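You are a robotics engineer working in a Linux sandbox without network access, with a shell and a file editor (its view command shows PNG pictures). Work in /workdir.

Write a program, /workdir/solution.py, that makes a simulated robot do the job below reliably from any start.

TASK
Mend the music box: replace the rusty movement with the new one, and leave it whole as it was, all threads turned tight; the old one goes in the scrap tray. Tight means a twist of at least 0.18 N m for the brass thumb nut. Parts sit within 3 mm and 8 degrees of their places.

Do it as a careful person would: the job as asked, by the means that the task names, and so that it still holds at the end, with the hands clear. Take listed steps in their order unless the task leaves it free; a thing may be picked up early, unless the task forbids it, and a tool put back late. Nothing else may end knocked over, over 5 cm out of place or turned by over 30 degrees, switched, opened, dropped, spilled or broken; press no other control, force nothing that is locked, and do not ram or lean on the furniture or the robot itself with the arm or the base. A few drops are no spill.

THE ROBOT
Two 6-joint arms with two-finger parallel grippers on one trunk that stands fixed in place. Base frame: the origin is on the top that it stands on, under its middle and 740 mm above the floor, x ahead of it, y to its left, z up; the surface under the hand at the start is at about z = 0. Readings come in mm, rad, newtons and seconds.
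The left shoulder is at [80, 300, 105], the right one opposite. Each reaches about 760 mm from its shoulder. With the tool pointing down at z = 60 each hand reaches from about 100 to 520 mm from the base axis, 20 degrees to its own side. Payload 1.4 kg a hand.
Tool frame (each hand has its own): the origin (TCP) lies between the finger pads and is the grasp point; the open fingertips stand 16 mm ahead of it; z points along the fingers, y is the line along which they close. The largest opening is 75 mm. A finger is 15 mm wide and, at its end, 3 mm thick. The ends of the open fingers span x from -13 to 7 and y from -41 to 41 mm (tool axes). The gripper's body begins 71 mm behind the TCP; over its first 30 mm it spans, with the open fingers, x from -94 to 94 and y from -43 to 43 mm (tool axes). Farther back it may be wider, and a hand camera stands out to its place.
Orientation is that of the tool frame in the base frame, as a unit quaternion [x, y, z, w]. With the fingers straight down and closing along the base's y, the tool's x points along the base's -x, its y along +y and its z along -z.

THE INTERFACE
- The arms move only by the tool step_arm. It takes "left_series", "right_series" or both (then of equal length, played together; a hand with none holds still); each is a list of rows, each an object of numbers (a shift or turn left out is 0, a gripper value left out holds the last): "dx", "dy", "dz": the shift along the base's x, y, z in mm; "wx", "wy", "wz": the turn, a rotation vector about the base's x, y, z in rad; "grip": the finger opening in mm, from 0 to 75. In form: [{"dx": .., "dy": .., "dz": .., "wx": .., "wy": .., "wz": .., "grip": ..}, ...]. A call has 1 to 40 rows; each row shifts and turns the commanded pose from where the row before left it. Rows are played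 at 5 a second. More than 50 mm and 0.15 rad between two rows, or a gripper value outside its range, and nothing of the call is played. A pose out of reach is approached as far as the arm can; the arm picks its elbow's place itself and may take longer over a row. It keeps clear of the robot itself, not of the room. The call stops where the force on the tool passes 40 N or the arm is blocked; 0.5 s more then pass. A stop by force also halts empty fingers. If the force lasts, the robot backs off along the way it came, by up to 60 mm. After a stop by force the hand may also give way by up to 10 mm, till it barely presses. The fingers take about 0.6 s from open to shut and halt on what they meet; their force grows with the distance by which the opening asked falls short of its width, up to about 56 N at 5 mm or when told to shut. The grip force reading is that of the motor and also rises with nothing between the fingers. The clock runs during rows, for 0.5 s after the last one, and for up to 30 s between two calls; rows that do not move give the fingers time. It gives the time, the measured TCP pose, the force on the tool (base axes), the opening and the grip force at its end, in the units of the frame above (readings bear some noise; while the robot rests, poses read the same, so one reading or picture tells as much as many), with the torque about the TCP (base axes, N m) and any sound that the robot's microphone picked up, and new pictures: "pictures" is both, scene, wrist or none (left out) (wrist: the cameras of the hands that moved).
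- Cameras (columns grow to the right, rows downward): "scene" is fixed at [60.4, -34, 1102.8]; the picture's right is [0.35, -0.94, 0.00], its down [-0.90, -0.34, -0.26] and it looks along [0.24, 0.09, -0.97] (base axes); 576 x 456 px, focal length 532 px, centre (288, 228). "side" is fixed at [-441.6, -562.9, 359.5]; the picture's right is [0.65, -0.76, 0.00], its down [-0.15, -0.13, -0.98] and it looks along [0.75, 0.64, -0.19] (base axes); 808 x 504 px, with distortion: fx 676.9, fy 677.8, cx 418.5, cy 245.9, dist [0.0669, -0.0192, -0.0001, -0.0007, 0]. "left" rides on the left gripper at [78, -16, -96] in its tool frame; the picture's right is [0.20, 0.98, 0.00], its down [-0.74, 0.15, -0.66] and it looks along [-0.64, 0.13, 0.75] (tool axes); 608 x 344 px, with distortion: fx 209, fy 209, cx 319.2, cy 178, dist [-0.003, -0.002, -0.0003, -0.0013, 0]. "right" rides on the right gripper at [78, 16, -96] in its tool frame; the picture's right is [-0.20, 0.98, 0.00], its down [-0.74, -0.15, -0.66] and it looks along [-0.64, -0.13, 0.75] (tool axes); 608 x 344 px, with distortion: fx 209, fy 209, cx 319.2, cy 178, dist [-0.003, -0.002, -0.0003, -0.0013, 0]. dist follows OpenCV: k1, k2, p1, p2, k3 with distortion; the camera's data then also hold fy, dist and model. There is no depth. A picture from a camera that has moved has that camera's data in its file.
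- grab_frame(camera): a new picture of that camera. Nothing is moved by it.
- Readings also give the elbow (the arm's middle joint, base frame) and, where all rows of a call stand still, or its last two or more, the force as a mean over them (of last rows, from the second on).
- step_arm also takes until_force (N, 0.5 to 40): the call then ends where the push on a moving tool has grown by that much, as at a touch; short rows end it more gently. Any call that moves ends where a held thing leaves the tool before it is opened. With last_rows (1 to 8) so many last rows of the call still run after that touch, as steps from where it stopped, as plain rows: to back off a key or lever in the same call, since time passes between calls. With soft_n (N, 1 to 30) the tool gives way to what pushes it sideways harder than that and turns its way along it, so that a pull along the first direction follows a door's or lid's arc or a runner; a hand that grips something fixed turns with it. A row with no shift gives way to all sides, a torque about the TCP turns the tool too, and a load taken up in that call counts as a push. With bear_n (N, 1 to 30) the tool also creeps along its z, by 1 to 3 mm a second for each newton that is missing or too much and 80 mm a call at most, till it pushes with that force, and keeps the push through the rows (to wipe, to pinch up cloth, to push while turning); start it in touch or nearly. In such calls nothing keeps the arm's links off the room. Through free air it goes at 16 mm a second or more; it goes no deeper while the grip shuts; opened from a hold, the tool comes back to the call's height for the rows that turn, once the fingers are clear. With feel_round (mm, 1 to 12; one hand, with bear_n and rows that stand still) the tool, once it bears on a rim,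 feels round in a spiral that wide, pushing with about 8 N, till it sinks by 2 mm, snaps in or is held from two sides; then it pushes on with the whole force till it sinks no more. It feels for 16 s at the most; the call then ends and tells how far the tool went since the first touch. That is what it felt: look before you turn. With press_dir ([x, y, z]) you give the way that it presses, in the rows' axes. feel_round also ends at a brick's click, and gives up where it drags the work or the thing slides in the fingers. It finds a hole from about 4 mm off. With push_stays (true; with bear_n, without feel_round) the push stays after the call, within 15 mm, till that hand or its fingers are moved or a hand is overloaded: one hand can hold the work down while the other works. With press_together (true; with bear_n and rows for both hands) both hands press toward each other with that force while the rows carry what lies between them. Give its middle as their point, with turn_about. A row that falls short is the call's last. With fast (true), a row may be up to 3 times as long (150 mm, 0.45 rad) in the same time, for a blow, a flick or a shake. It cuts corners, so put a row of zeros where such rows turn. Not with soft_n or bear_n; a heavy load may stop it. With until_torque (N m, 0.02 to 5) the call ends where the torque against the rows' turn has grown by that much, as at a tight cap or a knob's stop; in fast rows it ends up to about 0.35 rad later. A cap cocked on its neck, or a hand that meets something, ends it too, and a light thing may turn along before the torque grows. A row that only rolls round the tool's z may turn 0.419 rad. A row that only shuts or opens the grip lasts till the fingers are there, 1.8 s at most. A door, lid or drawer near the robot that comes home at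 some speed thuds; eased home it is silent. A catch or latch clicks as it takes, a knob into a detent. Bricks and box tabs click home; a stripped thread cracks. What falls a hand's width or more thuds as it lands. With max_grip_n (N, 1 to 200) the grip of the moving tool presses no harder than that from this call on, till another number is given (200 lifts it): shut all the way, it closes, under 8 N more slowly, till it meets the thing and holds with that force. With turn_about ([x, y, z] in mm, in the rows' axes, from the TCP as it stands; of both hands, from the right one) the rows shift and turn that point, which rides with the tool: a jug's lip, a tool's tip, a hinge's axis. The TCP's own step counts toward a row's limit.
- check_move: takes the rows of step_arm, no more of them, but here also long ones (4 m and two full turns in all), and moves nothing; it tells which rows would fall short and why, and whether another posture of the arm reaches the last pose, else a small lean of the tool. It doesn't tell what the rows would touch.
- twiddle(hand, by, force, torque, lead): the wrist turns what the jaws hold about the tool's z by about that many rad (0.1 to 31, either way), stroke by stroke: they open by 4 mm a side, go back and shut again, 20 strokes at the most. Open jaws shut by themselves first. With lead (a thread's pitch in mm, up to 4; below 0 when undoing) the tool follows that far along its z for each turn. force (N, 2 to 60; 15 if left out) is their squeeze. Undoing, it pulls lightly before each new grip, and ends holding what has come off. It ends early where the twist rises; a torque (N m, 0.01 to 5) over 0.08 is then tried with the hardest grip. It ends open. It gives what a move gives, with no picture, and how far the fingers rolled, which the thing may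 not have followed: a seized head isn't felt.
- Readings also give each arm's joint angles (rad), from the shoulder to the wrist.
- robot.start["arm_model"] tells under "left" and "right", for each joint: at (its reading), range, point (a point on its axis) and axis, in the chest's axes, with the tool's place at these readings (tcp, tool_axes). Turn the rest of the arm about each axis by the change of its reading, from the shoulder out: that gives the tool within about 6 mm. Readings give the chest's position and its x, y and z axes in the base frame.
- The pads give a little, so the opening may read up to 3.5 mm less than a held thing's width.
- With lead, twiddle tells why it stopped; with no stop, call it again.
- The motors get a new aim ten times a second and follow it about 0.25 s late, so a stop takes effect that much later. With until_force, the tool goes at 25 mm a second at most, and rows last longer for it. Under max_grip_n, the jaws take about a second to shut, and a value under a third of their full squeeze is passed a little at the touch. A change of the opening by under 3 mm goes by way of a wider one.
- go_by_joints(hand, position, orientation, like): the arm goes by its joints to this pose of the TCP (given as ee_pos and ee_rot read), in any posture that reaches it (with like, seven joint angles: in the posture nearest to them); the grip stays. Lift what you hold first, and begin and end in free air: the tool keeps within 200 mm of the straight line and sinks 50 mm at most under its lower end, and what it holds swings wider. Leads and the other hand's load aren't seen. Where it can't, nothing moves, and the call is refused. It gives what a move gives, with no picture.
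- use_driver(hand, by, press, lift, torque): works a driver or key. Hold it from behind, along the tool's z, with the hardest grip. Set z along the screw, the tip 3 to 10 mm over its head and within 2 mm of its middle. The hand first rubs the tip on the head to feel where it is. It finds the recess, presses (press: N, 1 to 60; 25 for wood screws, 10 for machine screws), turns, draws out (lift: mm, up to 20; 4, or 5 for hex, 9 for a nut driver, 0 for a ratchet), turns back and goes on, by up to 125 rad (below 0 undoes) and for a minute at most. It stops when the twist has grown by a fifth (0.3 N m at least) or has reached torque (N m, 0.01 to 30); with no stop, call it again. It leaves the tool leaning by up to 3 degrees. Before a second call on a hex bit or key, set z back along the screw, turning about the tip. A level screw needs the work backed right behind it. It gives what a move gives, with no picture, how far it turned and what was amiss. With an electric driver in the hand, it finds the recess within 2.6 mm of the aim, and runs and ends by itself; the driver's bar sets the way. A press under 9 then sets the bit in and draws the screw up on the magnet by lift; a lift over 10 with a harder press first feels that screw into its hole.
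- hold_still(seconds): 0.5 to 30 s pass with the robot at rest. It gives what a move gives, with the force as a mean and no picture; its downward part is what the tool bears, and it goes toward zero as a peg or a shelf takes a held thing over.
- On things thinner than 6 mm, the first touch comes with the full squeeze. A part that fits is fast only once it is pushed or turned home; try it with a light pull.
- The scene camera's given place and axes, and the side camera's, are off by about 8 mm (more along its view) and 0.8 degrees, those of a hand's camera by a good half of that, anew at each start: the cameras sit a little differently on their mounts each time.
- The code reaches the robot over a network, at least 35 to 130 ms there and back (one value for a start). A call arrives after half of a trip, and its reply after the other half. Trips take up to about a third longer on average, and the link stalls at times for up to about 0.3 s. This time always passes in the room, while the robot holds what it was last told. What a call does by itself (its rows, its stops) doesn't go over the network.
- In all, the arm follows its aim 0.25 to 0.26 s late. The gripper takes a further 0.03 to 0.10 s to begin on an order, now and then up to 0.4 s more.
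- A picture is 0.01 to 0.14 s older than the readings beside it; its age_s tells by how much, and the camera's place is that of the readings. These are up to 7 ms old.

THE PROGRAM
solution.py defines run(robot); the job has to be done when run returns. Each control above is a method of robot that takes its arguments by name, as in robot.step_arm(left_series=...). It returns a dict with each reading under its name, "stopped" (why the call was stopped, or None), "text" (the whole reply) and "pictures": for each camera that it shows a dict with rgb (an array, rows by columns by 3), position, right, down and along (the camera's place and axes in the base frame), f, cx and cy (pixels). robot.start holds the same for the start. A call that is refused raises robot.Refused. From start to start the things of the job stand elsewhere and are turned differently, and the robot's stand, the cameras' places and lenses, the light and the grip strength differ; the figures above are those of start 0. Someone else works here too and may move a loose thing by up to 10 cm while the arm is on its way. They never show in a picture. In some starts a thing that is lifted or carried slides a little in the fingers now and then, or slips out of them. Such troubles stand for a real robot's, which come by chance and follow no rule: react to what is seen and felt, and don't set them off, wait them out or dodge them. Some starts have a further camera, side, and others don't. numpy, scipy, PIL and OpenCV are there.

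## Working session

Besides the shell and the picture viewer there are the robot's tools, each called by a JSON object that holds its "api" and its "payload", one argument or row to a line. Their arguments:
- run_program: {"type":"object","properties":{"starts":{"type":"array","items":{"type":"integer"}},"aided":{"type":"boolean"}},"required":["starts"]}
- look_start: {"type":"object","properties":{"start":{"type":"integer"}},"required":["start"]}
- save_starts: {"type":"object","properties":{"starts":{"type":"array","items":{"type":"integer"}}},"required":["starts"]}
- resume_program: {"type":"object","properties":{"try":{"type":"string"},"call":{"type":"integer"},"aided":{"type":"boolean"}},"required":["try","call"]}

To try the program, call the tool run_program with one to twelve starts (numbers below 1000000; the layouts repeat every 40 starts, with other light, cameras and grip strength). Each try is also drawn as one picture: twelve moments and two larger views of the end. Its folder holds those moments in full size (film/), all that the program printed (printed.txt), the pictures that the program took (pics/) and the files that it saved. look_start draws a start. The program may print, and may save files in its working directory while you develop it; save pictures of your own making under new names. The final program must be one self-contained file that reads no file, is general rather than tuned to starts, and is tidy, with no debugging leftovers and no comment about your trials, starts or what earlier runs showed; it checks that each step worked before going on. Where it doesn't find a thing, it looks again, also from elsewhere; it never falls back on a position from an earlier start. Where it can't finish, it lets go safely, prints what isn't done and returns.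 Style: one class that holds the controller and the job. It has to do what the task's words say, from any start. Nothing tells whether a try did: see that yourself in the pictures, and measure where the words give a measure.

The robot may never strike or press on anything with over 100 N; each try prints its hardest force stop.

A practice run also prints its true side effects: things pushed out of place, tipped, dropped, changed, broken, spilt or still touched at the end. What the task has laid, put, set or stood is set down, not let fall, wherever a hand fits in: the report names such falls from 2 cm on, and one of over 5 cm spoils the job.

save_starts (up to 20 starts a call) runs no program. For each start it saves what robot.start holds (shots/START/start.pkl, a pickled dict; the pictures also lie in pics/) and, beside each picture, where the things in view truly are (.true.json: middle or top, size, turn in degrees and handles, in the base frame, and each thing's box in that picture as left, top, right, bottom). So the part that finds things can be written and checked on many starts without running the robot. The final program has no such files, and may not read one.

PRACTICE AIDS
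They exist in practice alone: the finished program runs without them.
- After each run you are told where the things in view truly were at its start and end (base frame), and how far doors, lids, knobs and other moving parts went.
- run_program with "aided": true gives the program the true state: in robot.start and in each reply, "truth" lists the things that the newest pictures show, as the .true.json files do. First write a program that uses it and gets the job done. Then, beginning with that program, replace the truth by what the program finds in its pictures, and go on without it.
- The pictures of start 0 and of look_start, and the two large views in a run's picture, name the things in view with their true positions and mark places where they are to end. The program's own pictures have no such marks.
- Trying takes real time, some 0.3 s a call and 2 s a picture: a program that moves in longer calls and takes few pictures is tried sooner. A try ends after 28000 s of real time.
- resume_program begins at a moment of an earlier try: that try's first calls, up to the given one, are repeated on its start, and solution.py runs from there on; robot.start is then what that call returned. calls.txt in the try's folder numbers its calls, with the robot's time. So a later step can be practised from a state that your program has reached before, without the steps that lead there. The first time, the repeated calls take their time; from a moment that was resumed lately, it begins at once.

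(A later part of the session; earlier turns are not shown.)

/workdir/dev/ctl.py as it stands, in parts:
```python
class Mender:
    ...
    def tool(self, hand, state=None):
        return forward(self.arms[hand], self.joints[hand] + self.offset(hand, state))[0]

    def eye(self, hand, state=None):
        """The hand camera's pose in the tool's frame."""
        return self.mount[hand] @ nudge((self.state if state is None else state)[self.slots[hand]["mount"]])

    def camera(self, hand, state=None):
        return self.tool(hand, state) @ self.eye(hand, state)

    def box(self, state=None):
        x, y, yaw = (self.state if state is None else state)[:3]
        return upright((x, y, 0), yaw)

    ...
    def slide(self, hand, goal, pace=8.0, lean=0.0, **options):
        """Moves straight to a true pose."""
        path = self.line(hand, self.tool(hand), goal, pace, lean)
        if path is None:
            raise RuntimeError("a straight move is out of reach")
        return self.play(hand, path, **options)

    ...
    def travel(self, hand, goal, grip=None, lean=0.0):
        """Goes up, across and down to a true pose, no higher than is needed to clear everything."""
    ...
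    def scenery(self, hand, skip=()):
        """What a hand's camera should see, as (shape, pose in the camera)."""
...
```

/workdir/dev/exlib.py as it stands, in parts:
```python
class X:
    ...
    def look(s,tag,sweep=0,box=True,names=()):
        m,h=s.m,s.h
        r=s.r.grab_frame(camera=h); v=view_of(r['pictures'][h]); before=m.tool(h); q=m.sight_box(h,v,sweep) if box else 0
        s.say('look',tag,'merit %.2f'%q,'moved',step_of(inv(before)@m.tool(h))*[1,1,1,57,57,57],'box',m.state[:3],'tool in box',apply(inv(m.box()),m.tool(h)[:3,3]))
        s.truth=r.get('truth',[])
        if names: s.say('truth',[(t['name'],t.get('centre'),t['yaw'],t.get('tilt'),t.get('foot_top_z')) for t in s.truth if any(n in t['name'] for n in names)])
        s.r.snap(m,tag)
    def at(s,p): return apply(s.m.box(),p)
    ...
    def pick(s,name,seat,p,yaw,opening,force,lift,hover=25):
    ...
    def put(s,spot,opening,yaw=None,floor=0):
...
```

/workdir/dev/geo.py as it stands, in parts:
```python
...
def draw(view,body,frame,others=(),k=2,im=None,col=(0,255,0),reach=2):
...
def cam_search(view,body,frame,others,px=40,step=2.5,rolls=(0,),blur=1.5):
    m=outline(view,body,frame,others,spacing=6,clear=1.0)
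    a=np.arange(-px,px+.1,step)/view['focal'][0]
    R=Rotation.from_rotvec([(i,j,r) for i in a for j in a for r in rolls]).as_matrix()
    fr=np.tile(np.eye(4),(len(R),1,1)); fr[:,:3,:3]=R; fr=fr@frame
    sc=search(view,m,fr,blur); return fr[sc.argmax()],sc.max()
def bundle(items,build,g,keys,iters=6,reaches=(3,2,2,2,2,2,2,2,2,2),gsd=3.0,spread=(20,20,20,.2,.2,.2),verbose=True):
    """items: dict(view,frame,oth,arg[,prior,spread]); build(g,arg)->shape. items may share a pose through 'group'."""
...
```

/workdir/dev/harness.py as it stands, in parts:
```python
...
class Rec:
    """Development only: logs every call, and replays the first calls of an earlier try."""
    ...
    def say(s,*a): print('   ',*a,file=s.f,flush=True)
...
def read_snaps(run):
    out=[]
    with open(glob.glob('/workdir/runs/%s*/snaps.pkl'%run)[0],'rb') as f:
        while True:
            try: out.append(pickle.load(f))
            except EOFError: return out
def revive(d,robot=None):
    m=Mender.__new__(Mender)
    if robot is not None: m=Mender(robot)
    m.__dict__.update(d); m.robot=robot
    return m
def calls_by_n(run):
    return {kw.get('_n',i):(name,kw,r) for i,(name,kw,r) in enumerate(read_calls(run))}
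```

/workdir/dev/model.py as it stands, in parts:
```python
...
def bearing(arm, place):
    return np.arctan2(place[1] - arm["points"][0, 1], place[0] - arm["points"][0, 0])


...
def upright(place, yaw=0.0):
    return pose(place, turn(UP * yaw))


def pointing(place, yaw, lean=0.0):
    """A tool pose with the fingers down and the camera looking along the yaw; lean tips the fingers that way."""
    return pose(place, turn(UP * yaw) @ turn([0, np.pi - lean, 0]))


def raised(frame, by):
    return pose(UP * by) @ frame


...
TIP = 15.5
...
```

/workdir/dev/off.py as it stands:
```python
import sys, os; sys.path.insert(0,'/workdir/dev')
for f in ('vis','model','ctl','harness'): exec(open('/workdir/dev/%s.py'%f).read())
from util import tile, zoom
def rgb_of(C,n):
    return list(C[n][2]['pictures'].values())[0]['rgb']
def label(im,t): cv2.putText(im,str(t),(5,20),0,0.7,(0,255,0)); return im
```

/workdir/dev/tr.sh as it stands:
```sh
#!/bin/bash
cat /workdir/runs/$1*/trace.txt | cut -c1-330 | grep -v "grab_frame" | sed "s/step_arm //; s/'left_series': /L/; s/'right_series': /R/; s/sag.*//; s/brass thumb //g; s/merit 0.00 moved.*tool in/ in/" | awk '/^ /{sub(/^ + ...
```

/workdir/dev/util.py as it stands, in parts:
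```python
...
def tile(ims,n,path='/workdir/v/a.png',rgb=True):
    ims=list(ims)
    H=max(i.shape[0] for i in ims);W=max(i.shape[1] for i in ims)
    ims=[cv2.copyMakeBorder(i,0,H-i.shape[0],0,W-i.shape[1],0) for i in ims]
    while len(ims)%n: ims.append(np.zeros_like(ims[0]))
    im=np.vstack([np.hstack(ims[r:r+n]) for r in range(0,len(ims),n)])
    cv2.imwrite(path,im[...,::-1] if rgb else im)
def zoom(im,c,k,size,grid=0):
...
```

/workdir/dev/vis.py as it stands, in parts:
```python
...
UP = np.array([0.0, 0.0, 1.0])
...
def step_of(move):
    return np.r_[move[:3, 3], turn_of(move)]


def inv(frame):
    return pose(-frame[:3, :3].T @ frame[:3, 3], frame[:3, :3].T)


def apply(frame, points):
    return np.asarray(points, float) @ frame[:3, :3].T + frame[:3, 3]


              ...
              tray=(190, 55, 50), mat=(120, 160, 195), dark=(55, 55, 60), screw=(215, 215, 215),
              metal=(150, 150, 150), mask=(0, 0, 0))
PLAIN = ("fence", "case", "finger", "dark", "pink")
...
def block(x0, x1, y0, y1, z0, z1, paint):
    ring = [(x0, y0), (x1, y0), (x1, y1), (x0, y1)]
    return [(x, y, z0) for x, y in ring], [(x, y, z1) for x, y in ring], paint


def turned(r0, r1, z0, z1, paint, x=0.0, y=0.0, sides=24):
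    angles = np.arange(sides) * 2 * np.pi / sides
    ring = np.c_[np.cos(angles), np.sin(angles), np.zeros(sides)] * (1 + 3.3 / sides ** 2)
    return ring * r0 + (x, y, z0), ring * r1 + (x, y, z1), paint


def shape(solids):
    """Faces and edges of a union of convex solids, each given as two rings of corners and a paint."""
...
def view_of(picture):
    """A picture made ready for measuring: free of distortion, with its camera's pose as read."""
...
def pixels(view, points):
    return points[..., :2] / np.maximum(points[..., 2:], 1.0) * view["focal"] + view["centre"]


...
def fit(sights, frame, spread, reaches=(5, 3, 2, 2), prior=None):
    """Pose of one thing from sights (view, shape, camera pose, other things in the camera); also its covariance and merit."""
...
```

View /workdir/v/a.png

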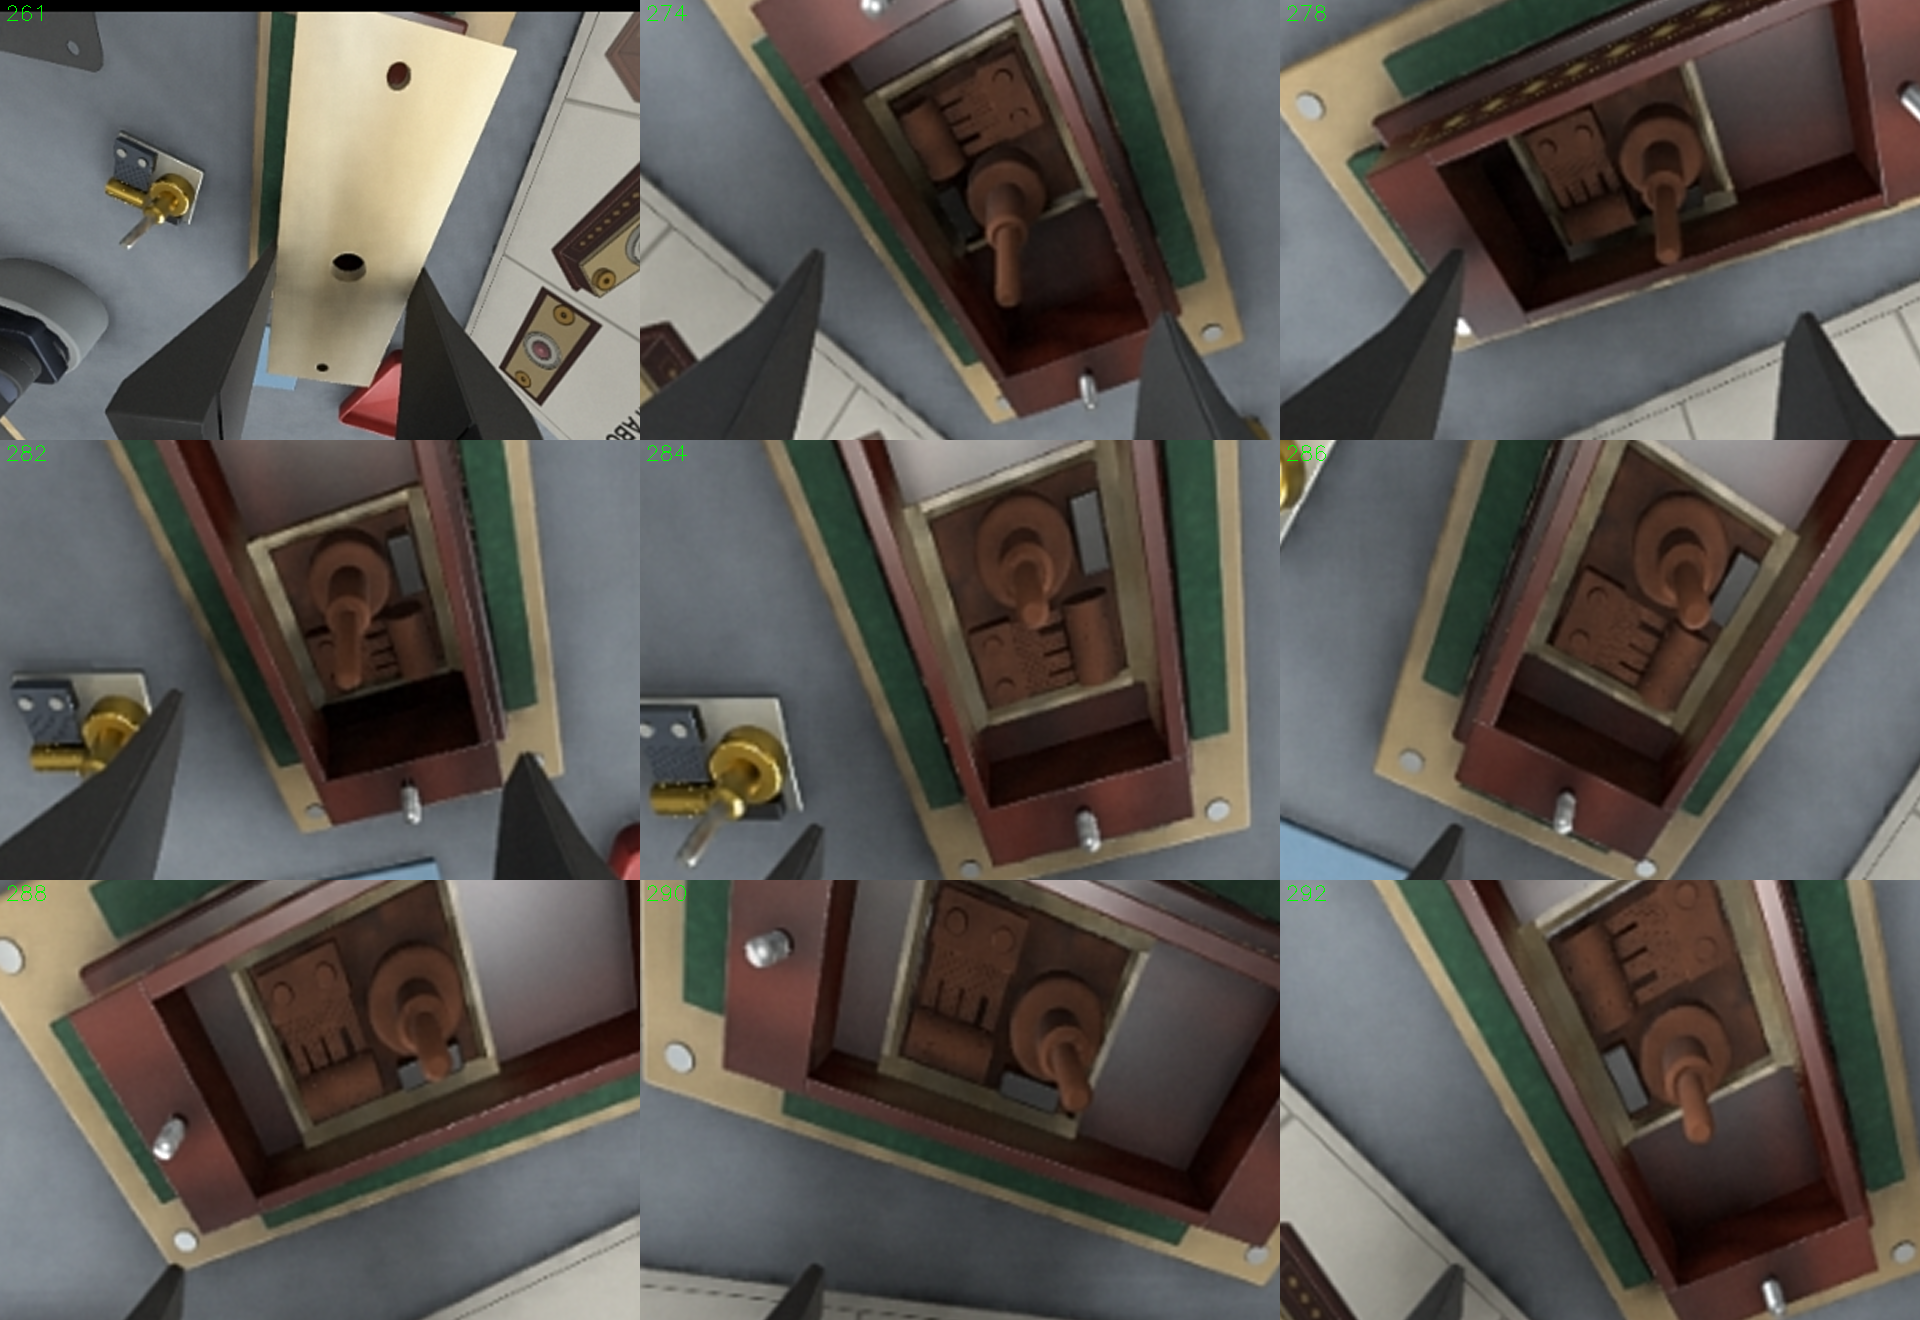

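```bash
cd /workdir; cat > dev/ex8.py <<'E'
def run(robot):
    robot=Rec(robot,n0=292); d=[s for s in read_snaps('011') if s[0]==292][0][2]; m=revive(d,robot); h='left'; x=X(robot,m,h); say=robot.say; arm=m.arms[h]
    az=bearing(arm,x.at((0,0,0)))
    x.pick('rusty movement',m.box()@upright((0,-12,22),-np.pi/2),x.at((0,0,48+TIP)),az-1.0,30,25,55,hover=55); x.look('rusty',names=['rusty'])
    x.put((345,-55),40,yaw=bearing(arm,(345,-55))-1.5,floor=4); x.look('rusty',box=False,names=['rusty'])
    m.slide(h,raised(m.tool(h),30),lean=0.4)
    for sw,z,off in ((-1.5,110,45),(-0.7,110,45),(0,110,45),(0.7,110,45),(1.5,110,45),(1.0,110,10),(0,110,10),(-1.0,110,10)):
        m.travel(h,pointing(x.at((0,-8,z))+off*np.array([np.cos(az+sw),np.sin(az+sw),0]),az+sw),lean=0.3,grip=75); x.look('empty')
    c=np.array([116,144,0.]); az=bearing(arm,c)
    for sw,z,off in ((-1.5,105,0),(-0.8,105,20),(0,105,30),(0.8,105,20),(1.5,105,0),(1.5,105,50),(0,105,65),(-1.5,105,50)):
        try: m.travel(h,pointing(c+UP*z+off*np.array([np.cos(az+sw),np.sin(az+sw),0]),az+sw),lean=0.3,grip=75); x.look('new',box=False)
        except RuntimeError as e: say(e)
E
cat dev/vis.py dev/model.py dev/ctl.py dev/harness.py dev/exlib.py dev/ex8.py > solution.py
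```

```text
(no output)
```

{"api": "resume_program", "payload": {
  "try": "011_start38",
  "call": 292,
  "aided": true
}}

```text
start 38: the program ran to its end; ended at 636 s after 51 calls; force stops 0; side effects: none; picture: runs/012_start38/film.png
truly, at the start (base frame, mm): new movement middle [116.0, 144.0, 37.0], turned 163.0 degrees; pale wooden cover middle [240.0, 180.0, 58.0], turned -90.0 degrees; silver ring dish middle [240.0, 180.0, 70.0], turned -90.0 degrees; pink ring cone middle [240.0, 180.0, 103.0], turned -90.0 degrees; brass thumb nut middle [240.0, 247.0, 69.0], turned -90.0 degrees; brass thumb nut middle [240.0, 113.0, 69.0], turned -90.0 degrees; music scrap top [360.0, -58.0, 4.0], turned -105.0 degrees; leaflet middle [437.0, 264.0, 133.0], turned -79.0 degrees; music box case middle [240.0, 180.0, 44.0], turned -90.0 degrees; scrap tray middle [360.0, -58.0, 11.0], turned -105.0 degrees; blue parts mat middle [190.0, -30.0, 3.0], turned -90.0 degrees; white stock tub middle [568.0, -644.0, 35.0], turned -90.0 degrees
truly, at the end (base frame, mm): new movement middle [116.0, 144.0, 37.0], turned 163.0 degrees; pale wooden cover middle [100.0, 621.0, 4.0], turned 179.0 degrees; silver ring dish middle [120.0, 517.0, 6.0], turned 19.0 degrees; pink ring cone middle [196.0, 447.0, 28.0], turned -9.0 degrees; brass thumb nut middle [195.0, 359.0, 13.0], turned -27.0 degrees; brass thumb nut middle [247.0, 535.0, 7.0], turned -12.0 degrees; rusty movement middle [341.0, -73.0, 41.0], turned -143.0 degrees; music scrap top [359.0, -58.0, 4.0], turned -106.0 degrees; music box case middle [240.0, 180.0, 44.0], turned -89.0 degrees; blue parts mat middle [190.0, -30.0, 3.0], turned -90.0 degrees; scrap tray middle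 [359.0, -58.0, 11.0], turned -106.0 degrees; leaflet middle [437.0, 264.0, 133.0], turned -79.0 degrees; white stock tub middle [568.0, -644.0, 35.0], turned -90.0 degrees
```

```bash
cd /workdir; dev/tr.sh 012 | sed 's/ T \[[^]]*\]//'; tail -3 runs/012*/printed.txt; cat > /tmp/a.py <<'E'
exec(open('/workdir/dev/off.py').read())
C=calls_by_n('012'); S=read_snaps('012')
T=lambda t:[s[0] for s in S if s[1]==t]
tile([label(zoom(rgb_of(C,n),(310,140),2.5,(640,440)),n) for n in T('rusty movement gripped')+T('rusty movement lifted')+T('rusty movement put')]+[label(zoom(rgb_of(C,n),(310,95),3,(640,440)),n) for n in T('empty')[0:5:2]]+[label(zoom(rgb_of(C,n),(305,105),4,(640,440)),n) for n in T('new')[0:5:2]],3)
E
python3 /tmp/a.py
```

```text
293 {L26} t 549.7 [245.0, 179.9, 117.2] F [0.3, -0.5, 0.5] g 29.5 0.1  | miss [-0.96  0.87 -0.51  0.05  0.84  0.66]  | look rusty movement above merit 0.44 moved [ 0.23 -0.54  1.11  0.26  0.09 -0.08] box [246.18 182.52   0.02] tool in box [  0.32  -0.65 117.9 ]
295 {L12} t 552.8 [244.4, 180.0, 61.6] F [-0.6, -0.2, 1.0] g 29.5 0.0  | miss [-0.83 -0.04  1.24  0.62  0.61 -0.14]  | look rusty movement around merit 0.38 moved [ 0.3   0.4   0.01 -0.12 -0.01  0.33] box [246.01 182.39   0.02] tool in box [ 0.53 -0.34 62.25]
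297 {L2, 'max_grip_n': 25} t 554.9 [244.3, 180.1, 61.5] F [1.1, -0.9, 2.1] g 11.1 24.4  | grip 11.1 | look rusty movement gripped merit 0.38 moved [ 0.32 -0.06  0.24 -0.01 -0.04 -0.05] box [246.05 182.47   0.02] tool in box [ 0.32  0.   61.92]
299 {L10} t 557.7 [242.8, 181.1, 111.9] F [0.0, 0.4, -3.0] g 11.1 24.5  | miss [ 1.1  -1.67  4.45  0.64  0.65 -0.17]  | look rusty movement lifted merit 0.42 moved [-0.38  0.42  0.18  0.01 -0.14 -0.14] box [245.98 182.36   0.02] tool in box [ -0.88   0.9  112.3 ] | look rusty merit 0.42 moved [-0.1   0.12 -0.17  0.01 -0.06 -0.03] box [245.94 182.31   0.02] tool in box [ -0.72   0.84 112.46] | truth [('rusty movement', [240.0, 168.0, 110.0], -89.0, 1, [72.0, 148.0])]
302 {L20} t 562.7 [341.5, -60.5, 58.5] F [2.3, -5.3, 5.1] g 11.3 25.5  | miss [ 1.55  3.37 -8.71 -0.86  0.36  0.06]  | look rusty movement over table  in box [  96.97 -241.03   62.53]
304 {L6} t 564.6 [341.8, -60.5, 55.5] F [-0.6, 3.2, 4.1] g 11.3 25.6  | height 19.597711288140474
305 {L6} t 566.4 [343.6, -62.1, 54.4] F [0.1, 1.6, 6.1] g 11.3 25.9  | height 18.540977965861558
306 {L7} t 568.3 [346.9, -62.2, 49.6] F [-1.2, 3.0, 2.7] g 11.3 26.0  | height 13.776911468742355
307 {L2} t 569.5 [348.7, -61.7, 49.7] F [1.3, 0.8, 0.0] g 40.3 0.0 
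308 {L4} t 570.9 [348.5, -60.7, 75.0] F [-4.1, 6.8, -2.6] g 40.3 0.1  | look rusty movement put  in box [ 103.76 -240.92   79.09] | look rusty  in box [ 103.76 -240.92   79.09] | truth [('rusty movement', [341.0, -73.0, 41.0], -143.0, 0, [4.0, 78.0])]
311 {L4} t 572.6 [349.1, -61.1, 94.5] F [-1.3, 1.4, -2.2] g 40.3 0.0 
312 {L14} t 576.0 [220.8, 132.5, 103.7] F [1.4, -3.0, 2.1] g 75.0 0.1  | look empty merit 0.43 moved [ 0.27 -0.03  1.19  0.05  0.24  0.1 ] box [246.22 182.53   0.02] tool in box [-24.23 -47.11 103.64]
314 {L10} t 578.8 [258.0, 129.5, 109.4] F [-1.3, 0.9, -1.2] g 75.0 0.1  | look empty merit 0.44 moved [ 0.44 -0.31  0.33  0.09  0.12  0.22] box [246.12 182.45   0.02] tool in box [ 13.03 -51.45 109.74]
316 {L11} t 581.7 [279.4, 149.5, 110.7] F [-1.4, 0.6, -1.6] g 75.0 0.0  | look empty merit 0.44 moved [-0.57 -0.14 -0.2  -0.12 -0.08 -0.05] box [246.07 182.47   0.02] tool in box [ 36.04 -32.98 111.4 ]
318 {L8} t 584.1 [287.0, 179.1, 106.8] F [2.2, -0.9, 1.4] g 75.0 0.2  | look empty merit 0.40 moved [ 0.39 -0.4  -0.78  0.04 -0.03  0.06] box [245.98 182.46   0.02] tool in box [ 45.24  -3.56 108.32]
320 {L10} t 586.8 [267.0, 208.5, 108.7] F [2.7, -1.0, 1.1] g 75.0 0.0  | look empty merit 0.46 moved [ 0.23 -0.61 -0.7   0.06  0.04 -0.04] box [245.87 182.25   0.02] tool in box [ 27.34  27.08 110.56]
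322 {L7} t 589.0 [248.3, 178.4, 110.4] F [-2.8, 2.1, -2.5] g 75.0 0.0  | look empty merit 0.47 moved [-0.77  0.19  0.01  0.05  0.01 -0.37] box [245.83 182.16   0.02] tool in box [  8.    -3.17 111.99]
324 {L13} t 592.4 [252.7, 167.4, 109.3] F [-0.9, 0.7, 1.4] g 75.0 0.2  | look empty merit 0.47 moved [-0.13  0.17  0.69  0.02  0.17 -0.25] box [245.84 182.13   0.02] tool in box [  9.91 -14.28 110.05]
326 {L9} t 594.9 [244.6, 162.6, 108.1] F [1.5, -1.1, 1.2] g 75.0 0.0  | look empty merit 0.45 moved [ 0.19 -0.04  0.22  0.04  0.   -0.23] box [245.92 182.2    0.02] tool in box [  0.25 -17.55 108.75]
328 {L27} t 601.3 [114.3, 142.4, 103.6] F [-0.9, -2.2, 0.5] g 75.0 0.0  | look new  in box [-130.52  -35.99  103.94]
330 {L24} t 607.0 [105.3, 125.8, 105.4] F [-1.2, -1.2, 1.4] g 75.0 0.0  | look new  in box [-140.59  -53.41  105.78]
332 {L24} t 612.7 [122.4, 116.0, 105.3] F [-1.9, 0.0, -0.4] g 75.0 0.0  | look new  in box [-123.3   -64.87  105.83]
334 {L27} t 618.9 [131.9, 136.3, 104.4] F [-0.2, -1.4, 1.0] g 75.0 0.1  | look new  in box [-112.21  -45.71  104.83]
336 {L8} t 621.2 [112.0, 148.4, 103.5] F [0.6, -1.6, 0.5] g 75.0 0.2  | look new  in box [-130.55  -33.66  103.86]
338 {L6} t 623.1 [158.3, 161.2, 104.0] F [-1.6, 0.5, -0.9] g 75.0 0.0  | look new  in box [-83.8  -20.81 104.37]
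340 {L21} t 628.1 [135.9, 82.9, 105.6] F [-0.4, 3.4, -1.3] g 75.0 0.0  | look new  in box [-110.04  -97.99  106.5 ]
342 {L36} t 636.2 [69.2, 121.8, 105.5] F [-1.6, -1.6, 1.0] g 75.0 0.1  | look new  in box [-176.24  -56.19  105.92]
```

View /workdir/v/a.png

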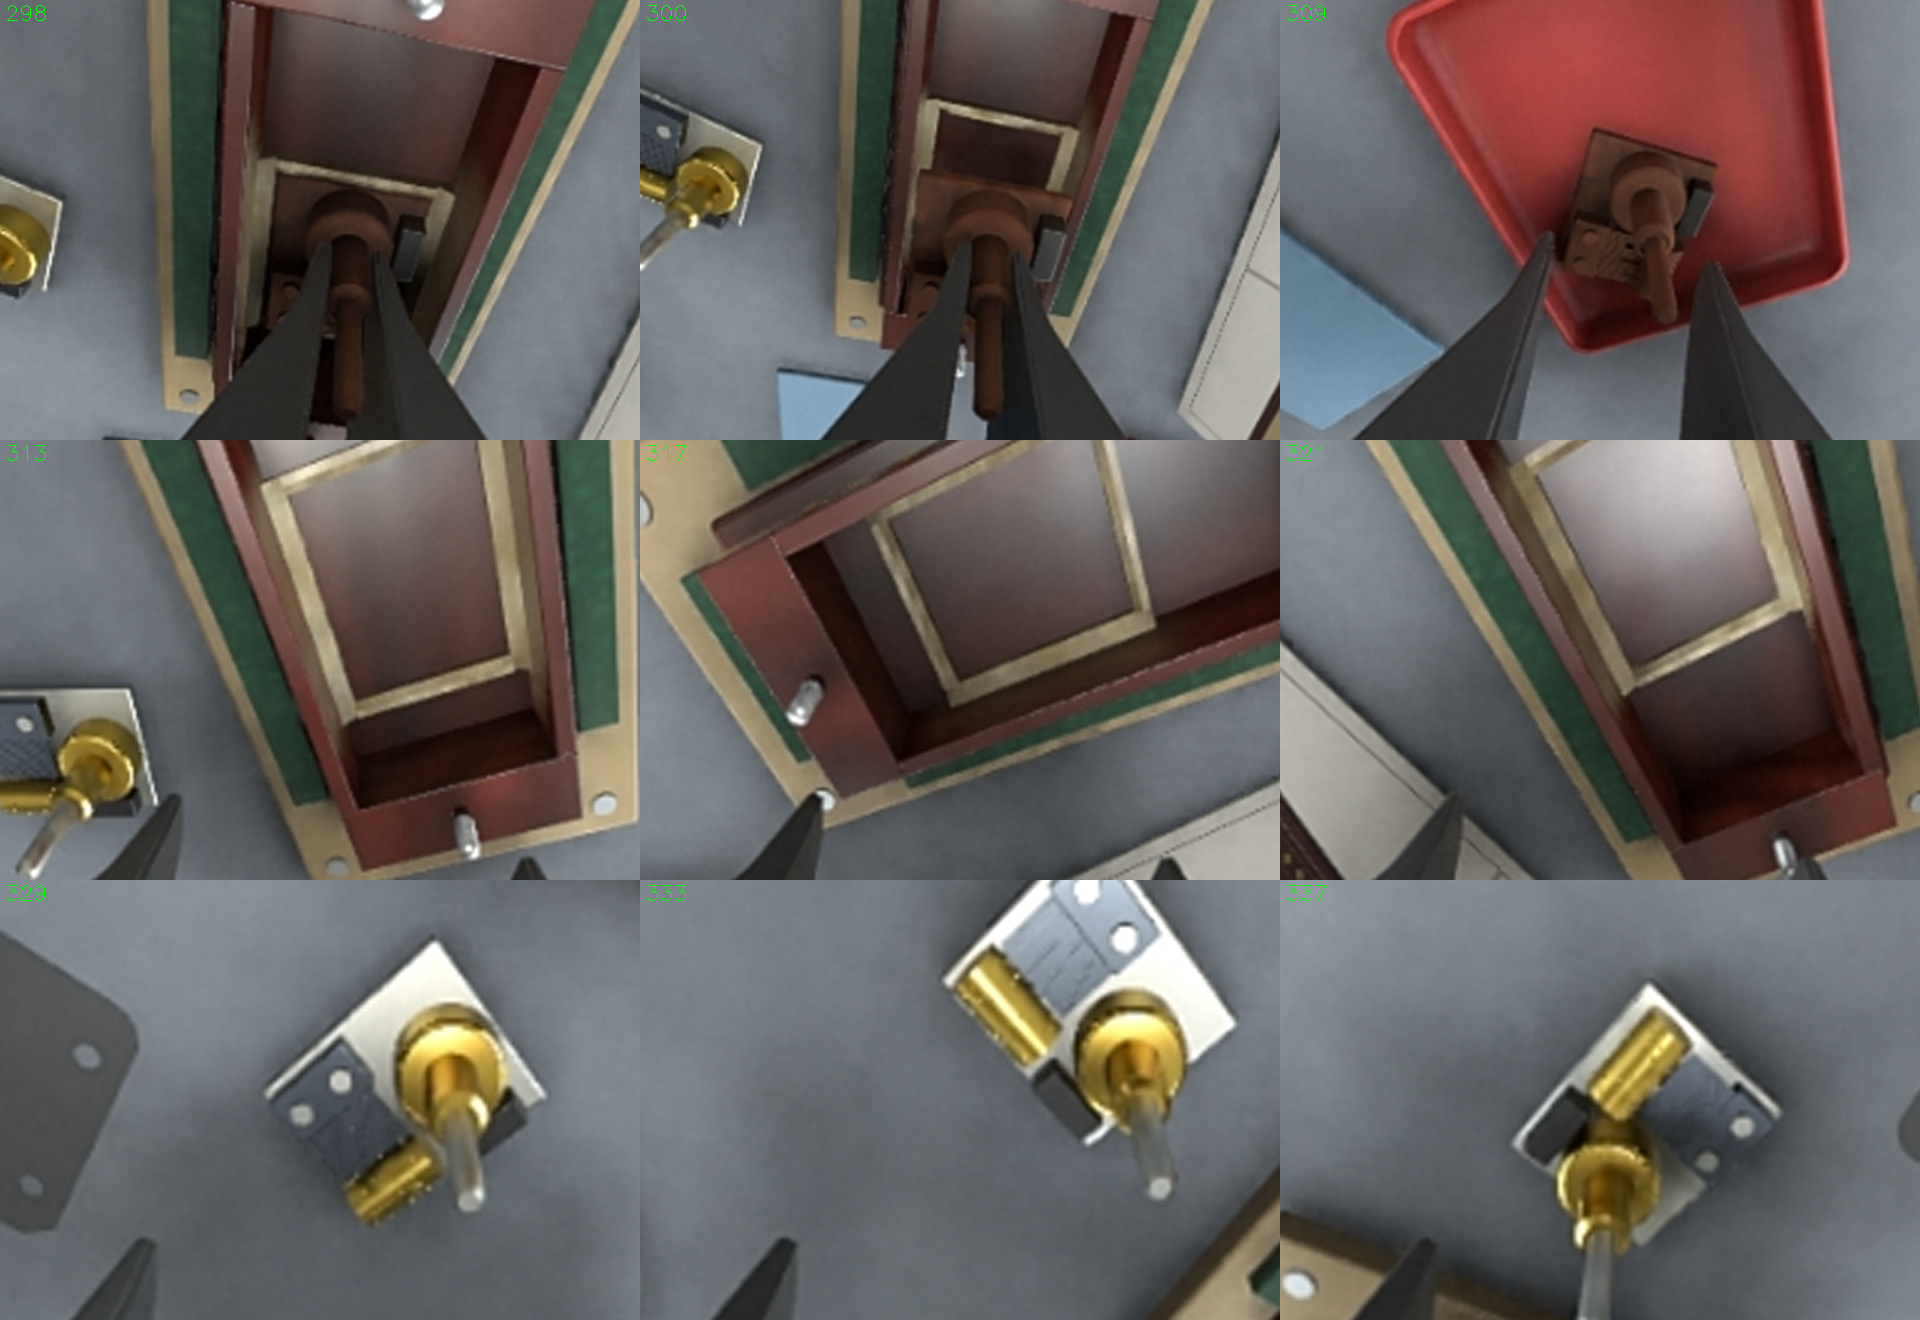

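```bash
cd /workdir; cat > /tmp/a.py <<'E'
exec(open('/workdir/dev/off.py').read())
def rect(view,cam,frame,z,half,k=7):
    xs=np.arange(-half[0],half[0],1/k); ys=np.arange(half[1],-half[1],-1/k)
    X,Y=np.meshgrid(xs,ys); P=np.stack([X,Y,np.full_like(X,z)],-1)
    uv=pixels(view,apply(inv(cam)@frame,P)); im=cv2.remap(view['rgb'],uv.astype(np.float32),None,cv2.INTER_CUBIC)
    im=(255*(np.clip(im,0,255)/255)**0.7).astype(np.uint8)
    for g in range(-100,101,10):
        u=int((g+half[0])*k); v=int((half[1]-g)*k)
        cv2.putText(im,str(g),(u-8,12),0,0.35,(0,255,255)); cv2.putText(im,str(g),(0,v+4),0,0.35,(0,255,255))
        for g2 in range(-100,101,10): cv2.circle(im,(u,int((half[1]-g2)*k)),1,(0,255,255),-1)
    return im
C=calls_by_n('012'); S=read_snaps('012'); ims=[]
for n,tag,d in S:
    if tag=='new' and n in (329,331,333,335,337,339,341,343):
        m=revive(d); v=view_of(C[n][2]['pictures']['left'])
        ims.append(label(rect(v,m.camera('left'),upright((116,144,0),np.radians(163)),3,(42,42),5.5),n))
tile(ims,4)
E
python3 /tmp/a.py; cp /tmp/a.py /tmp/rect.py
```

```text
(no output)
```

View /workdir/v/a.png

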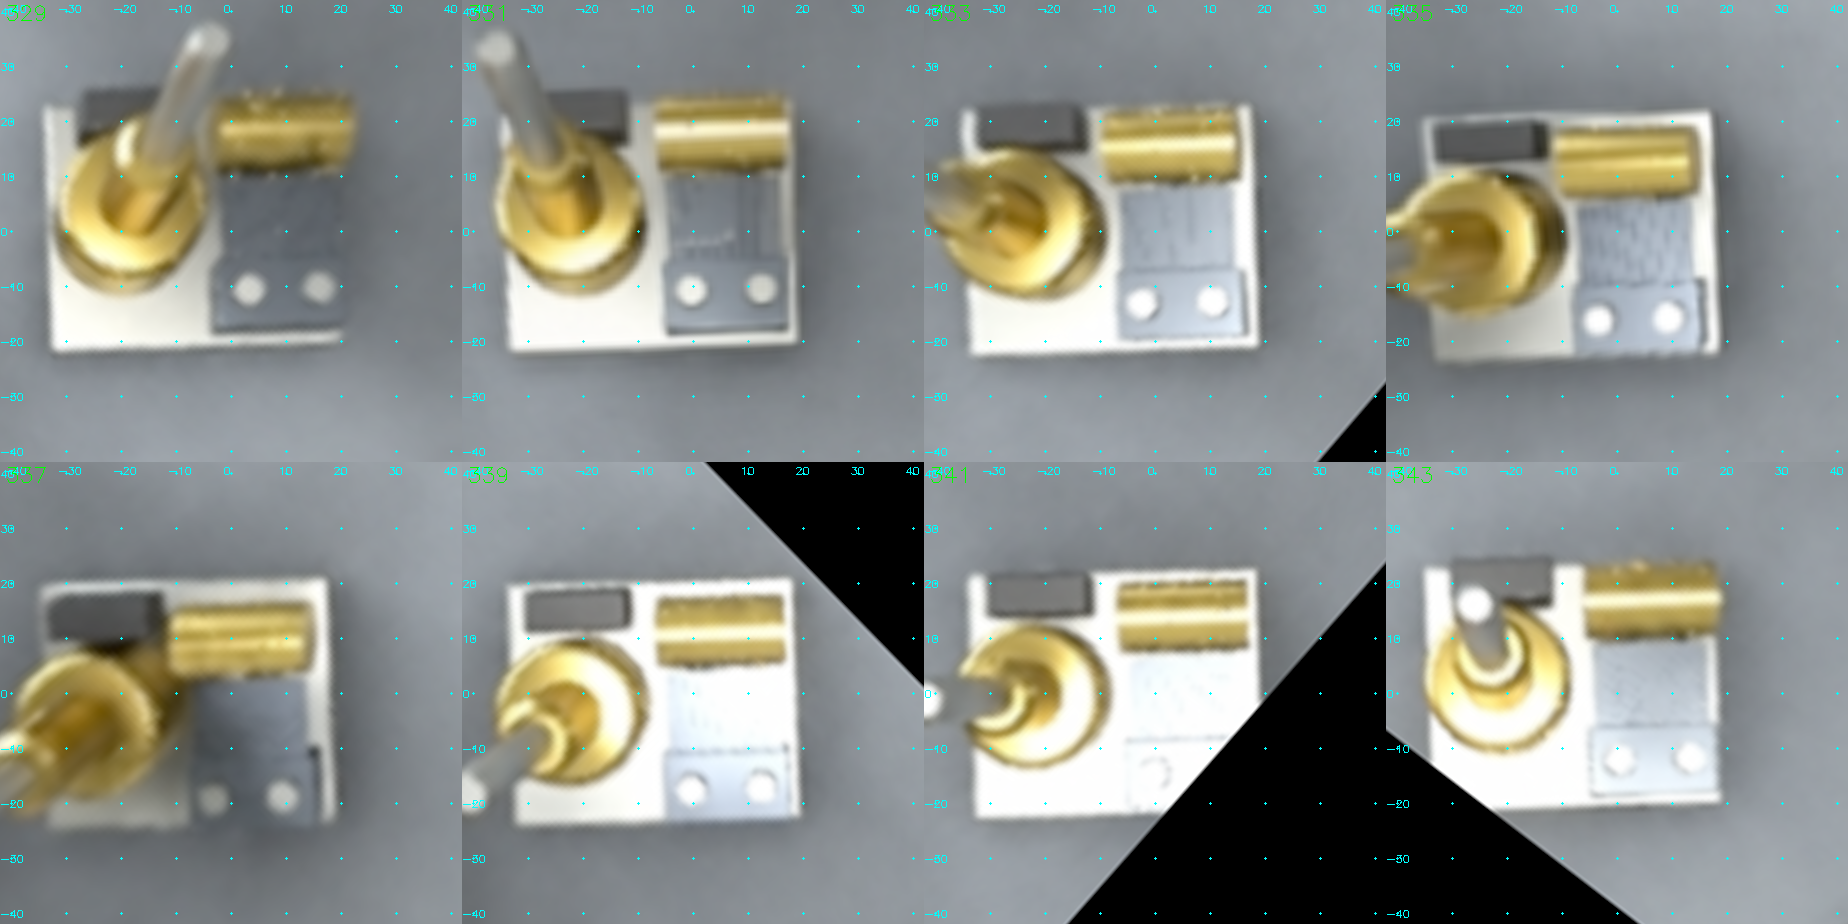

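```bash
cd /workdir; python3 - <<'E'
s=open('dev/vis.py').read()
s=s.replace('''metal=(150, 150, 150), mask=(0, 0, 0))''','''rust=(105, 58, 38), rail=(165, 152, 110), metal=(150, 150, 150), mask=(0, 0, 0))''')
open('dev/vis.py','w').write(s)
s=open('dev/off.py').read()
s+='''
_g=open('/workdir/dev/geo.py').read(); exec(_g[_g.index('def draw('):])
def sights_of(run,pred):
    C=calls_by_n(run); out=[]
    for n,tag,d in read_snaps(run):
        if pred(tag) and C.get(n) and C[n][0]=='grab_frame':
            h=C[n][1]['camera']; out.append((n,tag,revive(d),view_of(C[n][2]['pictures'][h]),h,C[n][2].get('truth')))
    return out
'''
open('dev/off.py','w').write(s)
E
cat > /tmp/mv.py <<'E'
exec(open('/workdir/dev/off.py').read())
G=dict(px=26,py=22,pz=3,sx=-12,bx=-12.5,br=12,bz=14,cr=5.5,cz=41,sr=3,sz=71,tr=2,d0=1.5,d1=24,dy=13,dz=9,dr=5.5,k0=2.5,k1=24.5,ky0=-20,ky1=-8,kz=9,t0=3.5,t1=23,ty=7,tz=8.5,s0=7.5,s1=19.5,sy=-14,ssr=2.6,ssz=10.5,g0=-22,g1=-4.5,gy0=13,gy1=20,gz=12)
def mov(g,kind):
    P=dict(new=('metal','brass','metal','metal','screw','dark'),rusty=('rust',)*5+('dark',))[kind]
    a,b,_=turned(g['dr'],g['dr'],g['d0'],g['d1'],'brass',g['dy'],g['dz'],16)
    return shape([block(-g['px'],g['px'],-g['py'],g['py'],0,g['pz'],P[0]),turned(g['br'],g['br'],g['pz'],g['bz'],P[1],g['bx']),turned(g['cr'],g['cr'],g['bz'],g['cz'],P[1],g['sx'],0,16),
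      turned(g['sr'],g['sr'],g['cz'],g['sz'],P[2],g['sx'],0,12),turned(g['sr'],g['tr'],g['sz'],74,P[2],g['sx'],0,12),(a[:,[2,0,1]],b[:,[2,0,1]],P[1]),
      block(g['k0'],g['k1'],g['ky0'],g['ky1'],g['pz'],g['kz'],P[3]),block(g['t0'],g['t1'],g['ky1'],g['ty'],g['pz'],g['tz'],P[3]),
      turned(g['ssr'],g['ssr'],g['kz'],g['ssz'],P[4],g['s0'],g['sy'],12),turned(g['ssr'],g['ssr'],g['kz'],g['ssz'],P[4],g['s1'],g['sy'],12),block(g['g0'],g['g1'],g['gy0'],g['gy1'],g['pz'],g['gz'],P[5])])
items=[]
for n,tag,m,v,h,_ in sights_of('012',lambda t:t in('new','rusty','rusty movement put')):
    oth=m.scenery(h,['box','new movement','rusty movement'])[:1]
    if tag=='new': W=upright((116,144,0),np.radians(163))@upright((-7.5,0,0),0.02); kind='new'
    elif 'rusty movement' in m.loose: W=m.loose['rusty movement']; kind='rusty'
    else: continue
    fr=inv(m.camera(h))@W
    if kind=='rusty': fr,sc=cam_search(v,mov(G,kind),fr,oth,px=15,step=1.5)
    fr,cov,q=fit([(v,mov(G,kind),np.eye(4),oth)],fr,[3,3,3,.02,.02,.05]); print(n,q,step_of(inv(W)@m.camera(h)@fr))
    items.append(dict(view=v,frame=fr,oth=oth,arg=kind,prior=fr,spread=(3,3,3,.02,.02,.05)))
g=bundle(items,mov,G,[k for k in G if k not in('px','py')],iters=8,gsd=1.5)
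ims=[]
for I in items[:9]:
    im=draw(I['view'],mov(g,I['arg']),I['frame'],I['oth'],k=5); c=(pixels(I['view'],apply(I['frame'],(0,0,30)))*5).astype(int)
    im=cv2.copyMakeBorder(im,300,300,300,300,0); ims.append(im[c[1]+60:c[1]+540,c[0]+40:c[0]+560])
tile(ims,3)
E
python3 /tmp/mv.py
```

```text
309 0.03535367490666566 [13.05 -6.67  6.54 -0.02 -0.08 -0.03]
310 0.03969300842437686 [12.78 -5.86  6.32 -0.02 -0.08 -0.02]
329 0.13359523416009447 [ 0.93  0.63  0.9  -0.   -0.01 -0.01]
331 0.17022251726323445 [-0.33  0.6   0.79  0.01 -0.01  0.01]
333 0.20547642287748885 [-0.63  0.37  0.63  0.01 -0.    0.01]
335 0.17245833216589856 [-0.67 -0.81  0.64  0.   -0.   -0.01]
337 0.15572496419176138 [-0.34 -1.07  1.08 -0.    0.    0.01]
339 0.16282092859842376 [ 0.11 -1.18 -0.22  0.   -0.    0.01]
341 0.1898635663318083 [ 0.27  0.01 -0.07  0.   -0.    0.  ]
343 0.14577965434170645 [-0.3   1.58 -0.17  0.   -0.    0.01]
0 merit 0.181 max step 0.80
1 merit 0.188 max step 0.33
2 merit 0.208 max step 0.36
3 merit 0.216 max step 0.38
4 merit 0.222 max step 0.38
5 merit 0.224 max step 0.32
6 merit 0.224 max step 0.27
7 merit 0.226 max step 0.23
pz=2.17(0.73), sx=-12.53(0.32), bx=-12.62(0.25), br=12.05(0.15), bz=16.84(0.72), cr=5.90(0.16), cz=41.32(0.78), sr=2.95(0.15), sz=71.41(0.86), tr=1.91(0.18), d0=2.35(0.28), d1=24.54(0.26), dy=13.28(0.22), dz=9.59(0.75), dr=6.16(0.17), k0=2.22(0.39), k1=24.79(1.49), ky0=-20.25(0.46), ky1=-7.62(0.30), kz=8.71(1.10), t0=3.33(0.39), t1=23.57(0.58), ty=6.70(0.47), tz=8.90(1.08), s0=7.48(0.33), s1=19.59(0.33), sy=-14.16(0.23), ssr=2.26(0.18), ssz=12.24(0.94), g0=-20.81(0.43), g1=-3.38(0.33), gy0=14.00(0.28), gy1=21.08(0.42), gz=12.40(1.10)
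```

View /workdir/v/a.png

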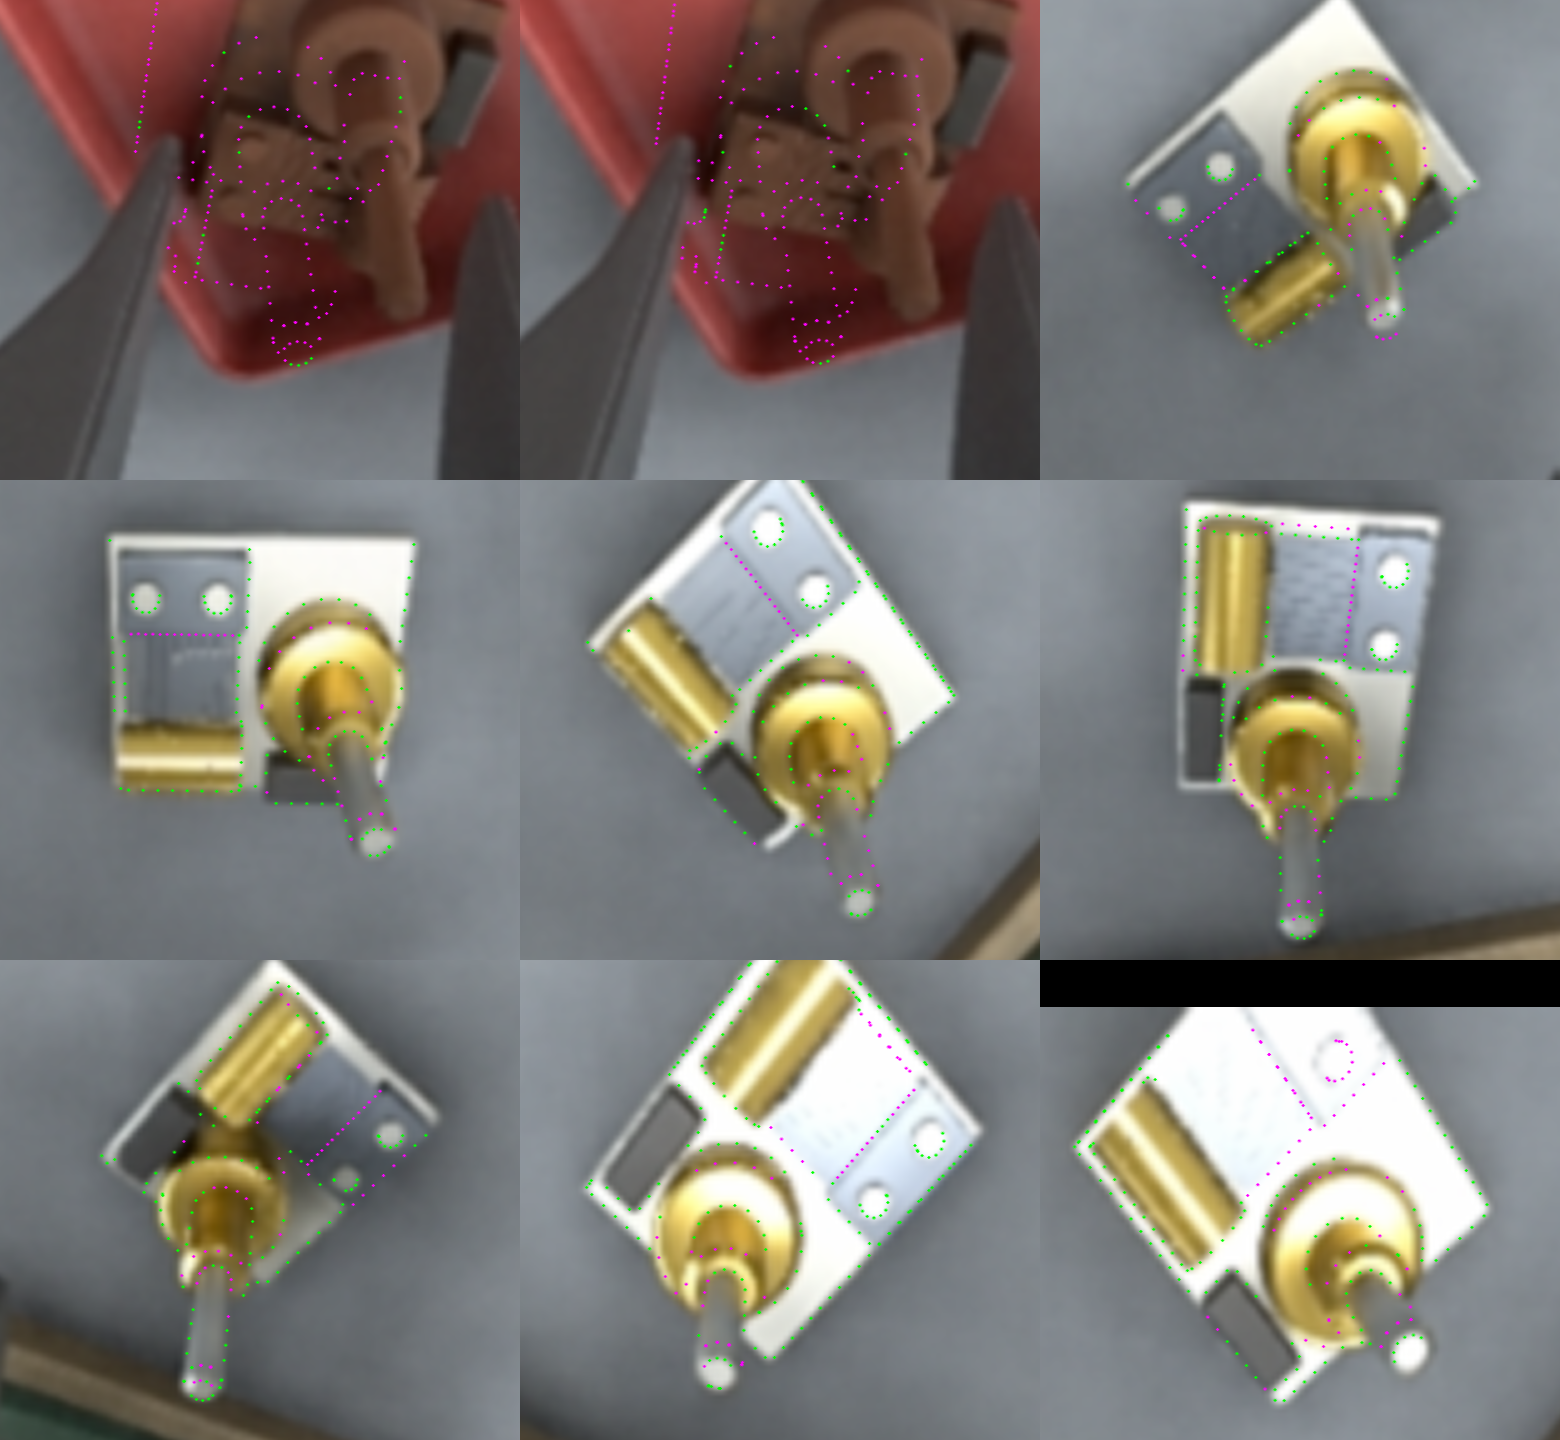

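```bash
cd /workdir; python3 - <<'E'
s=open('/tmp/rect.py').read()
open('/workdir/dev/off.py','a').write(s[s.index('def rect('):s.index("C=calls_by_n")])
E
cat > /tmp/a.py <<'E'
exec(open('/workdir/dev/off.py').read())
ims=[]
L=sights_of('012',lambda t:t=='empty')
for z in (26,54):
  for n,tag,m,v,h,_ in L[0:5]:
    ims.append(label(rect(v,m.camera(h),m.box()@upright((0,-14 if z<30 else -30,0)),z,(38,55),5),'%d z%d'%(n,z)))
tile(ims,5)
E
python3 /tmp/a.py
```

```text
(no output)
```

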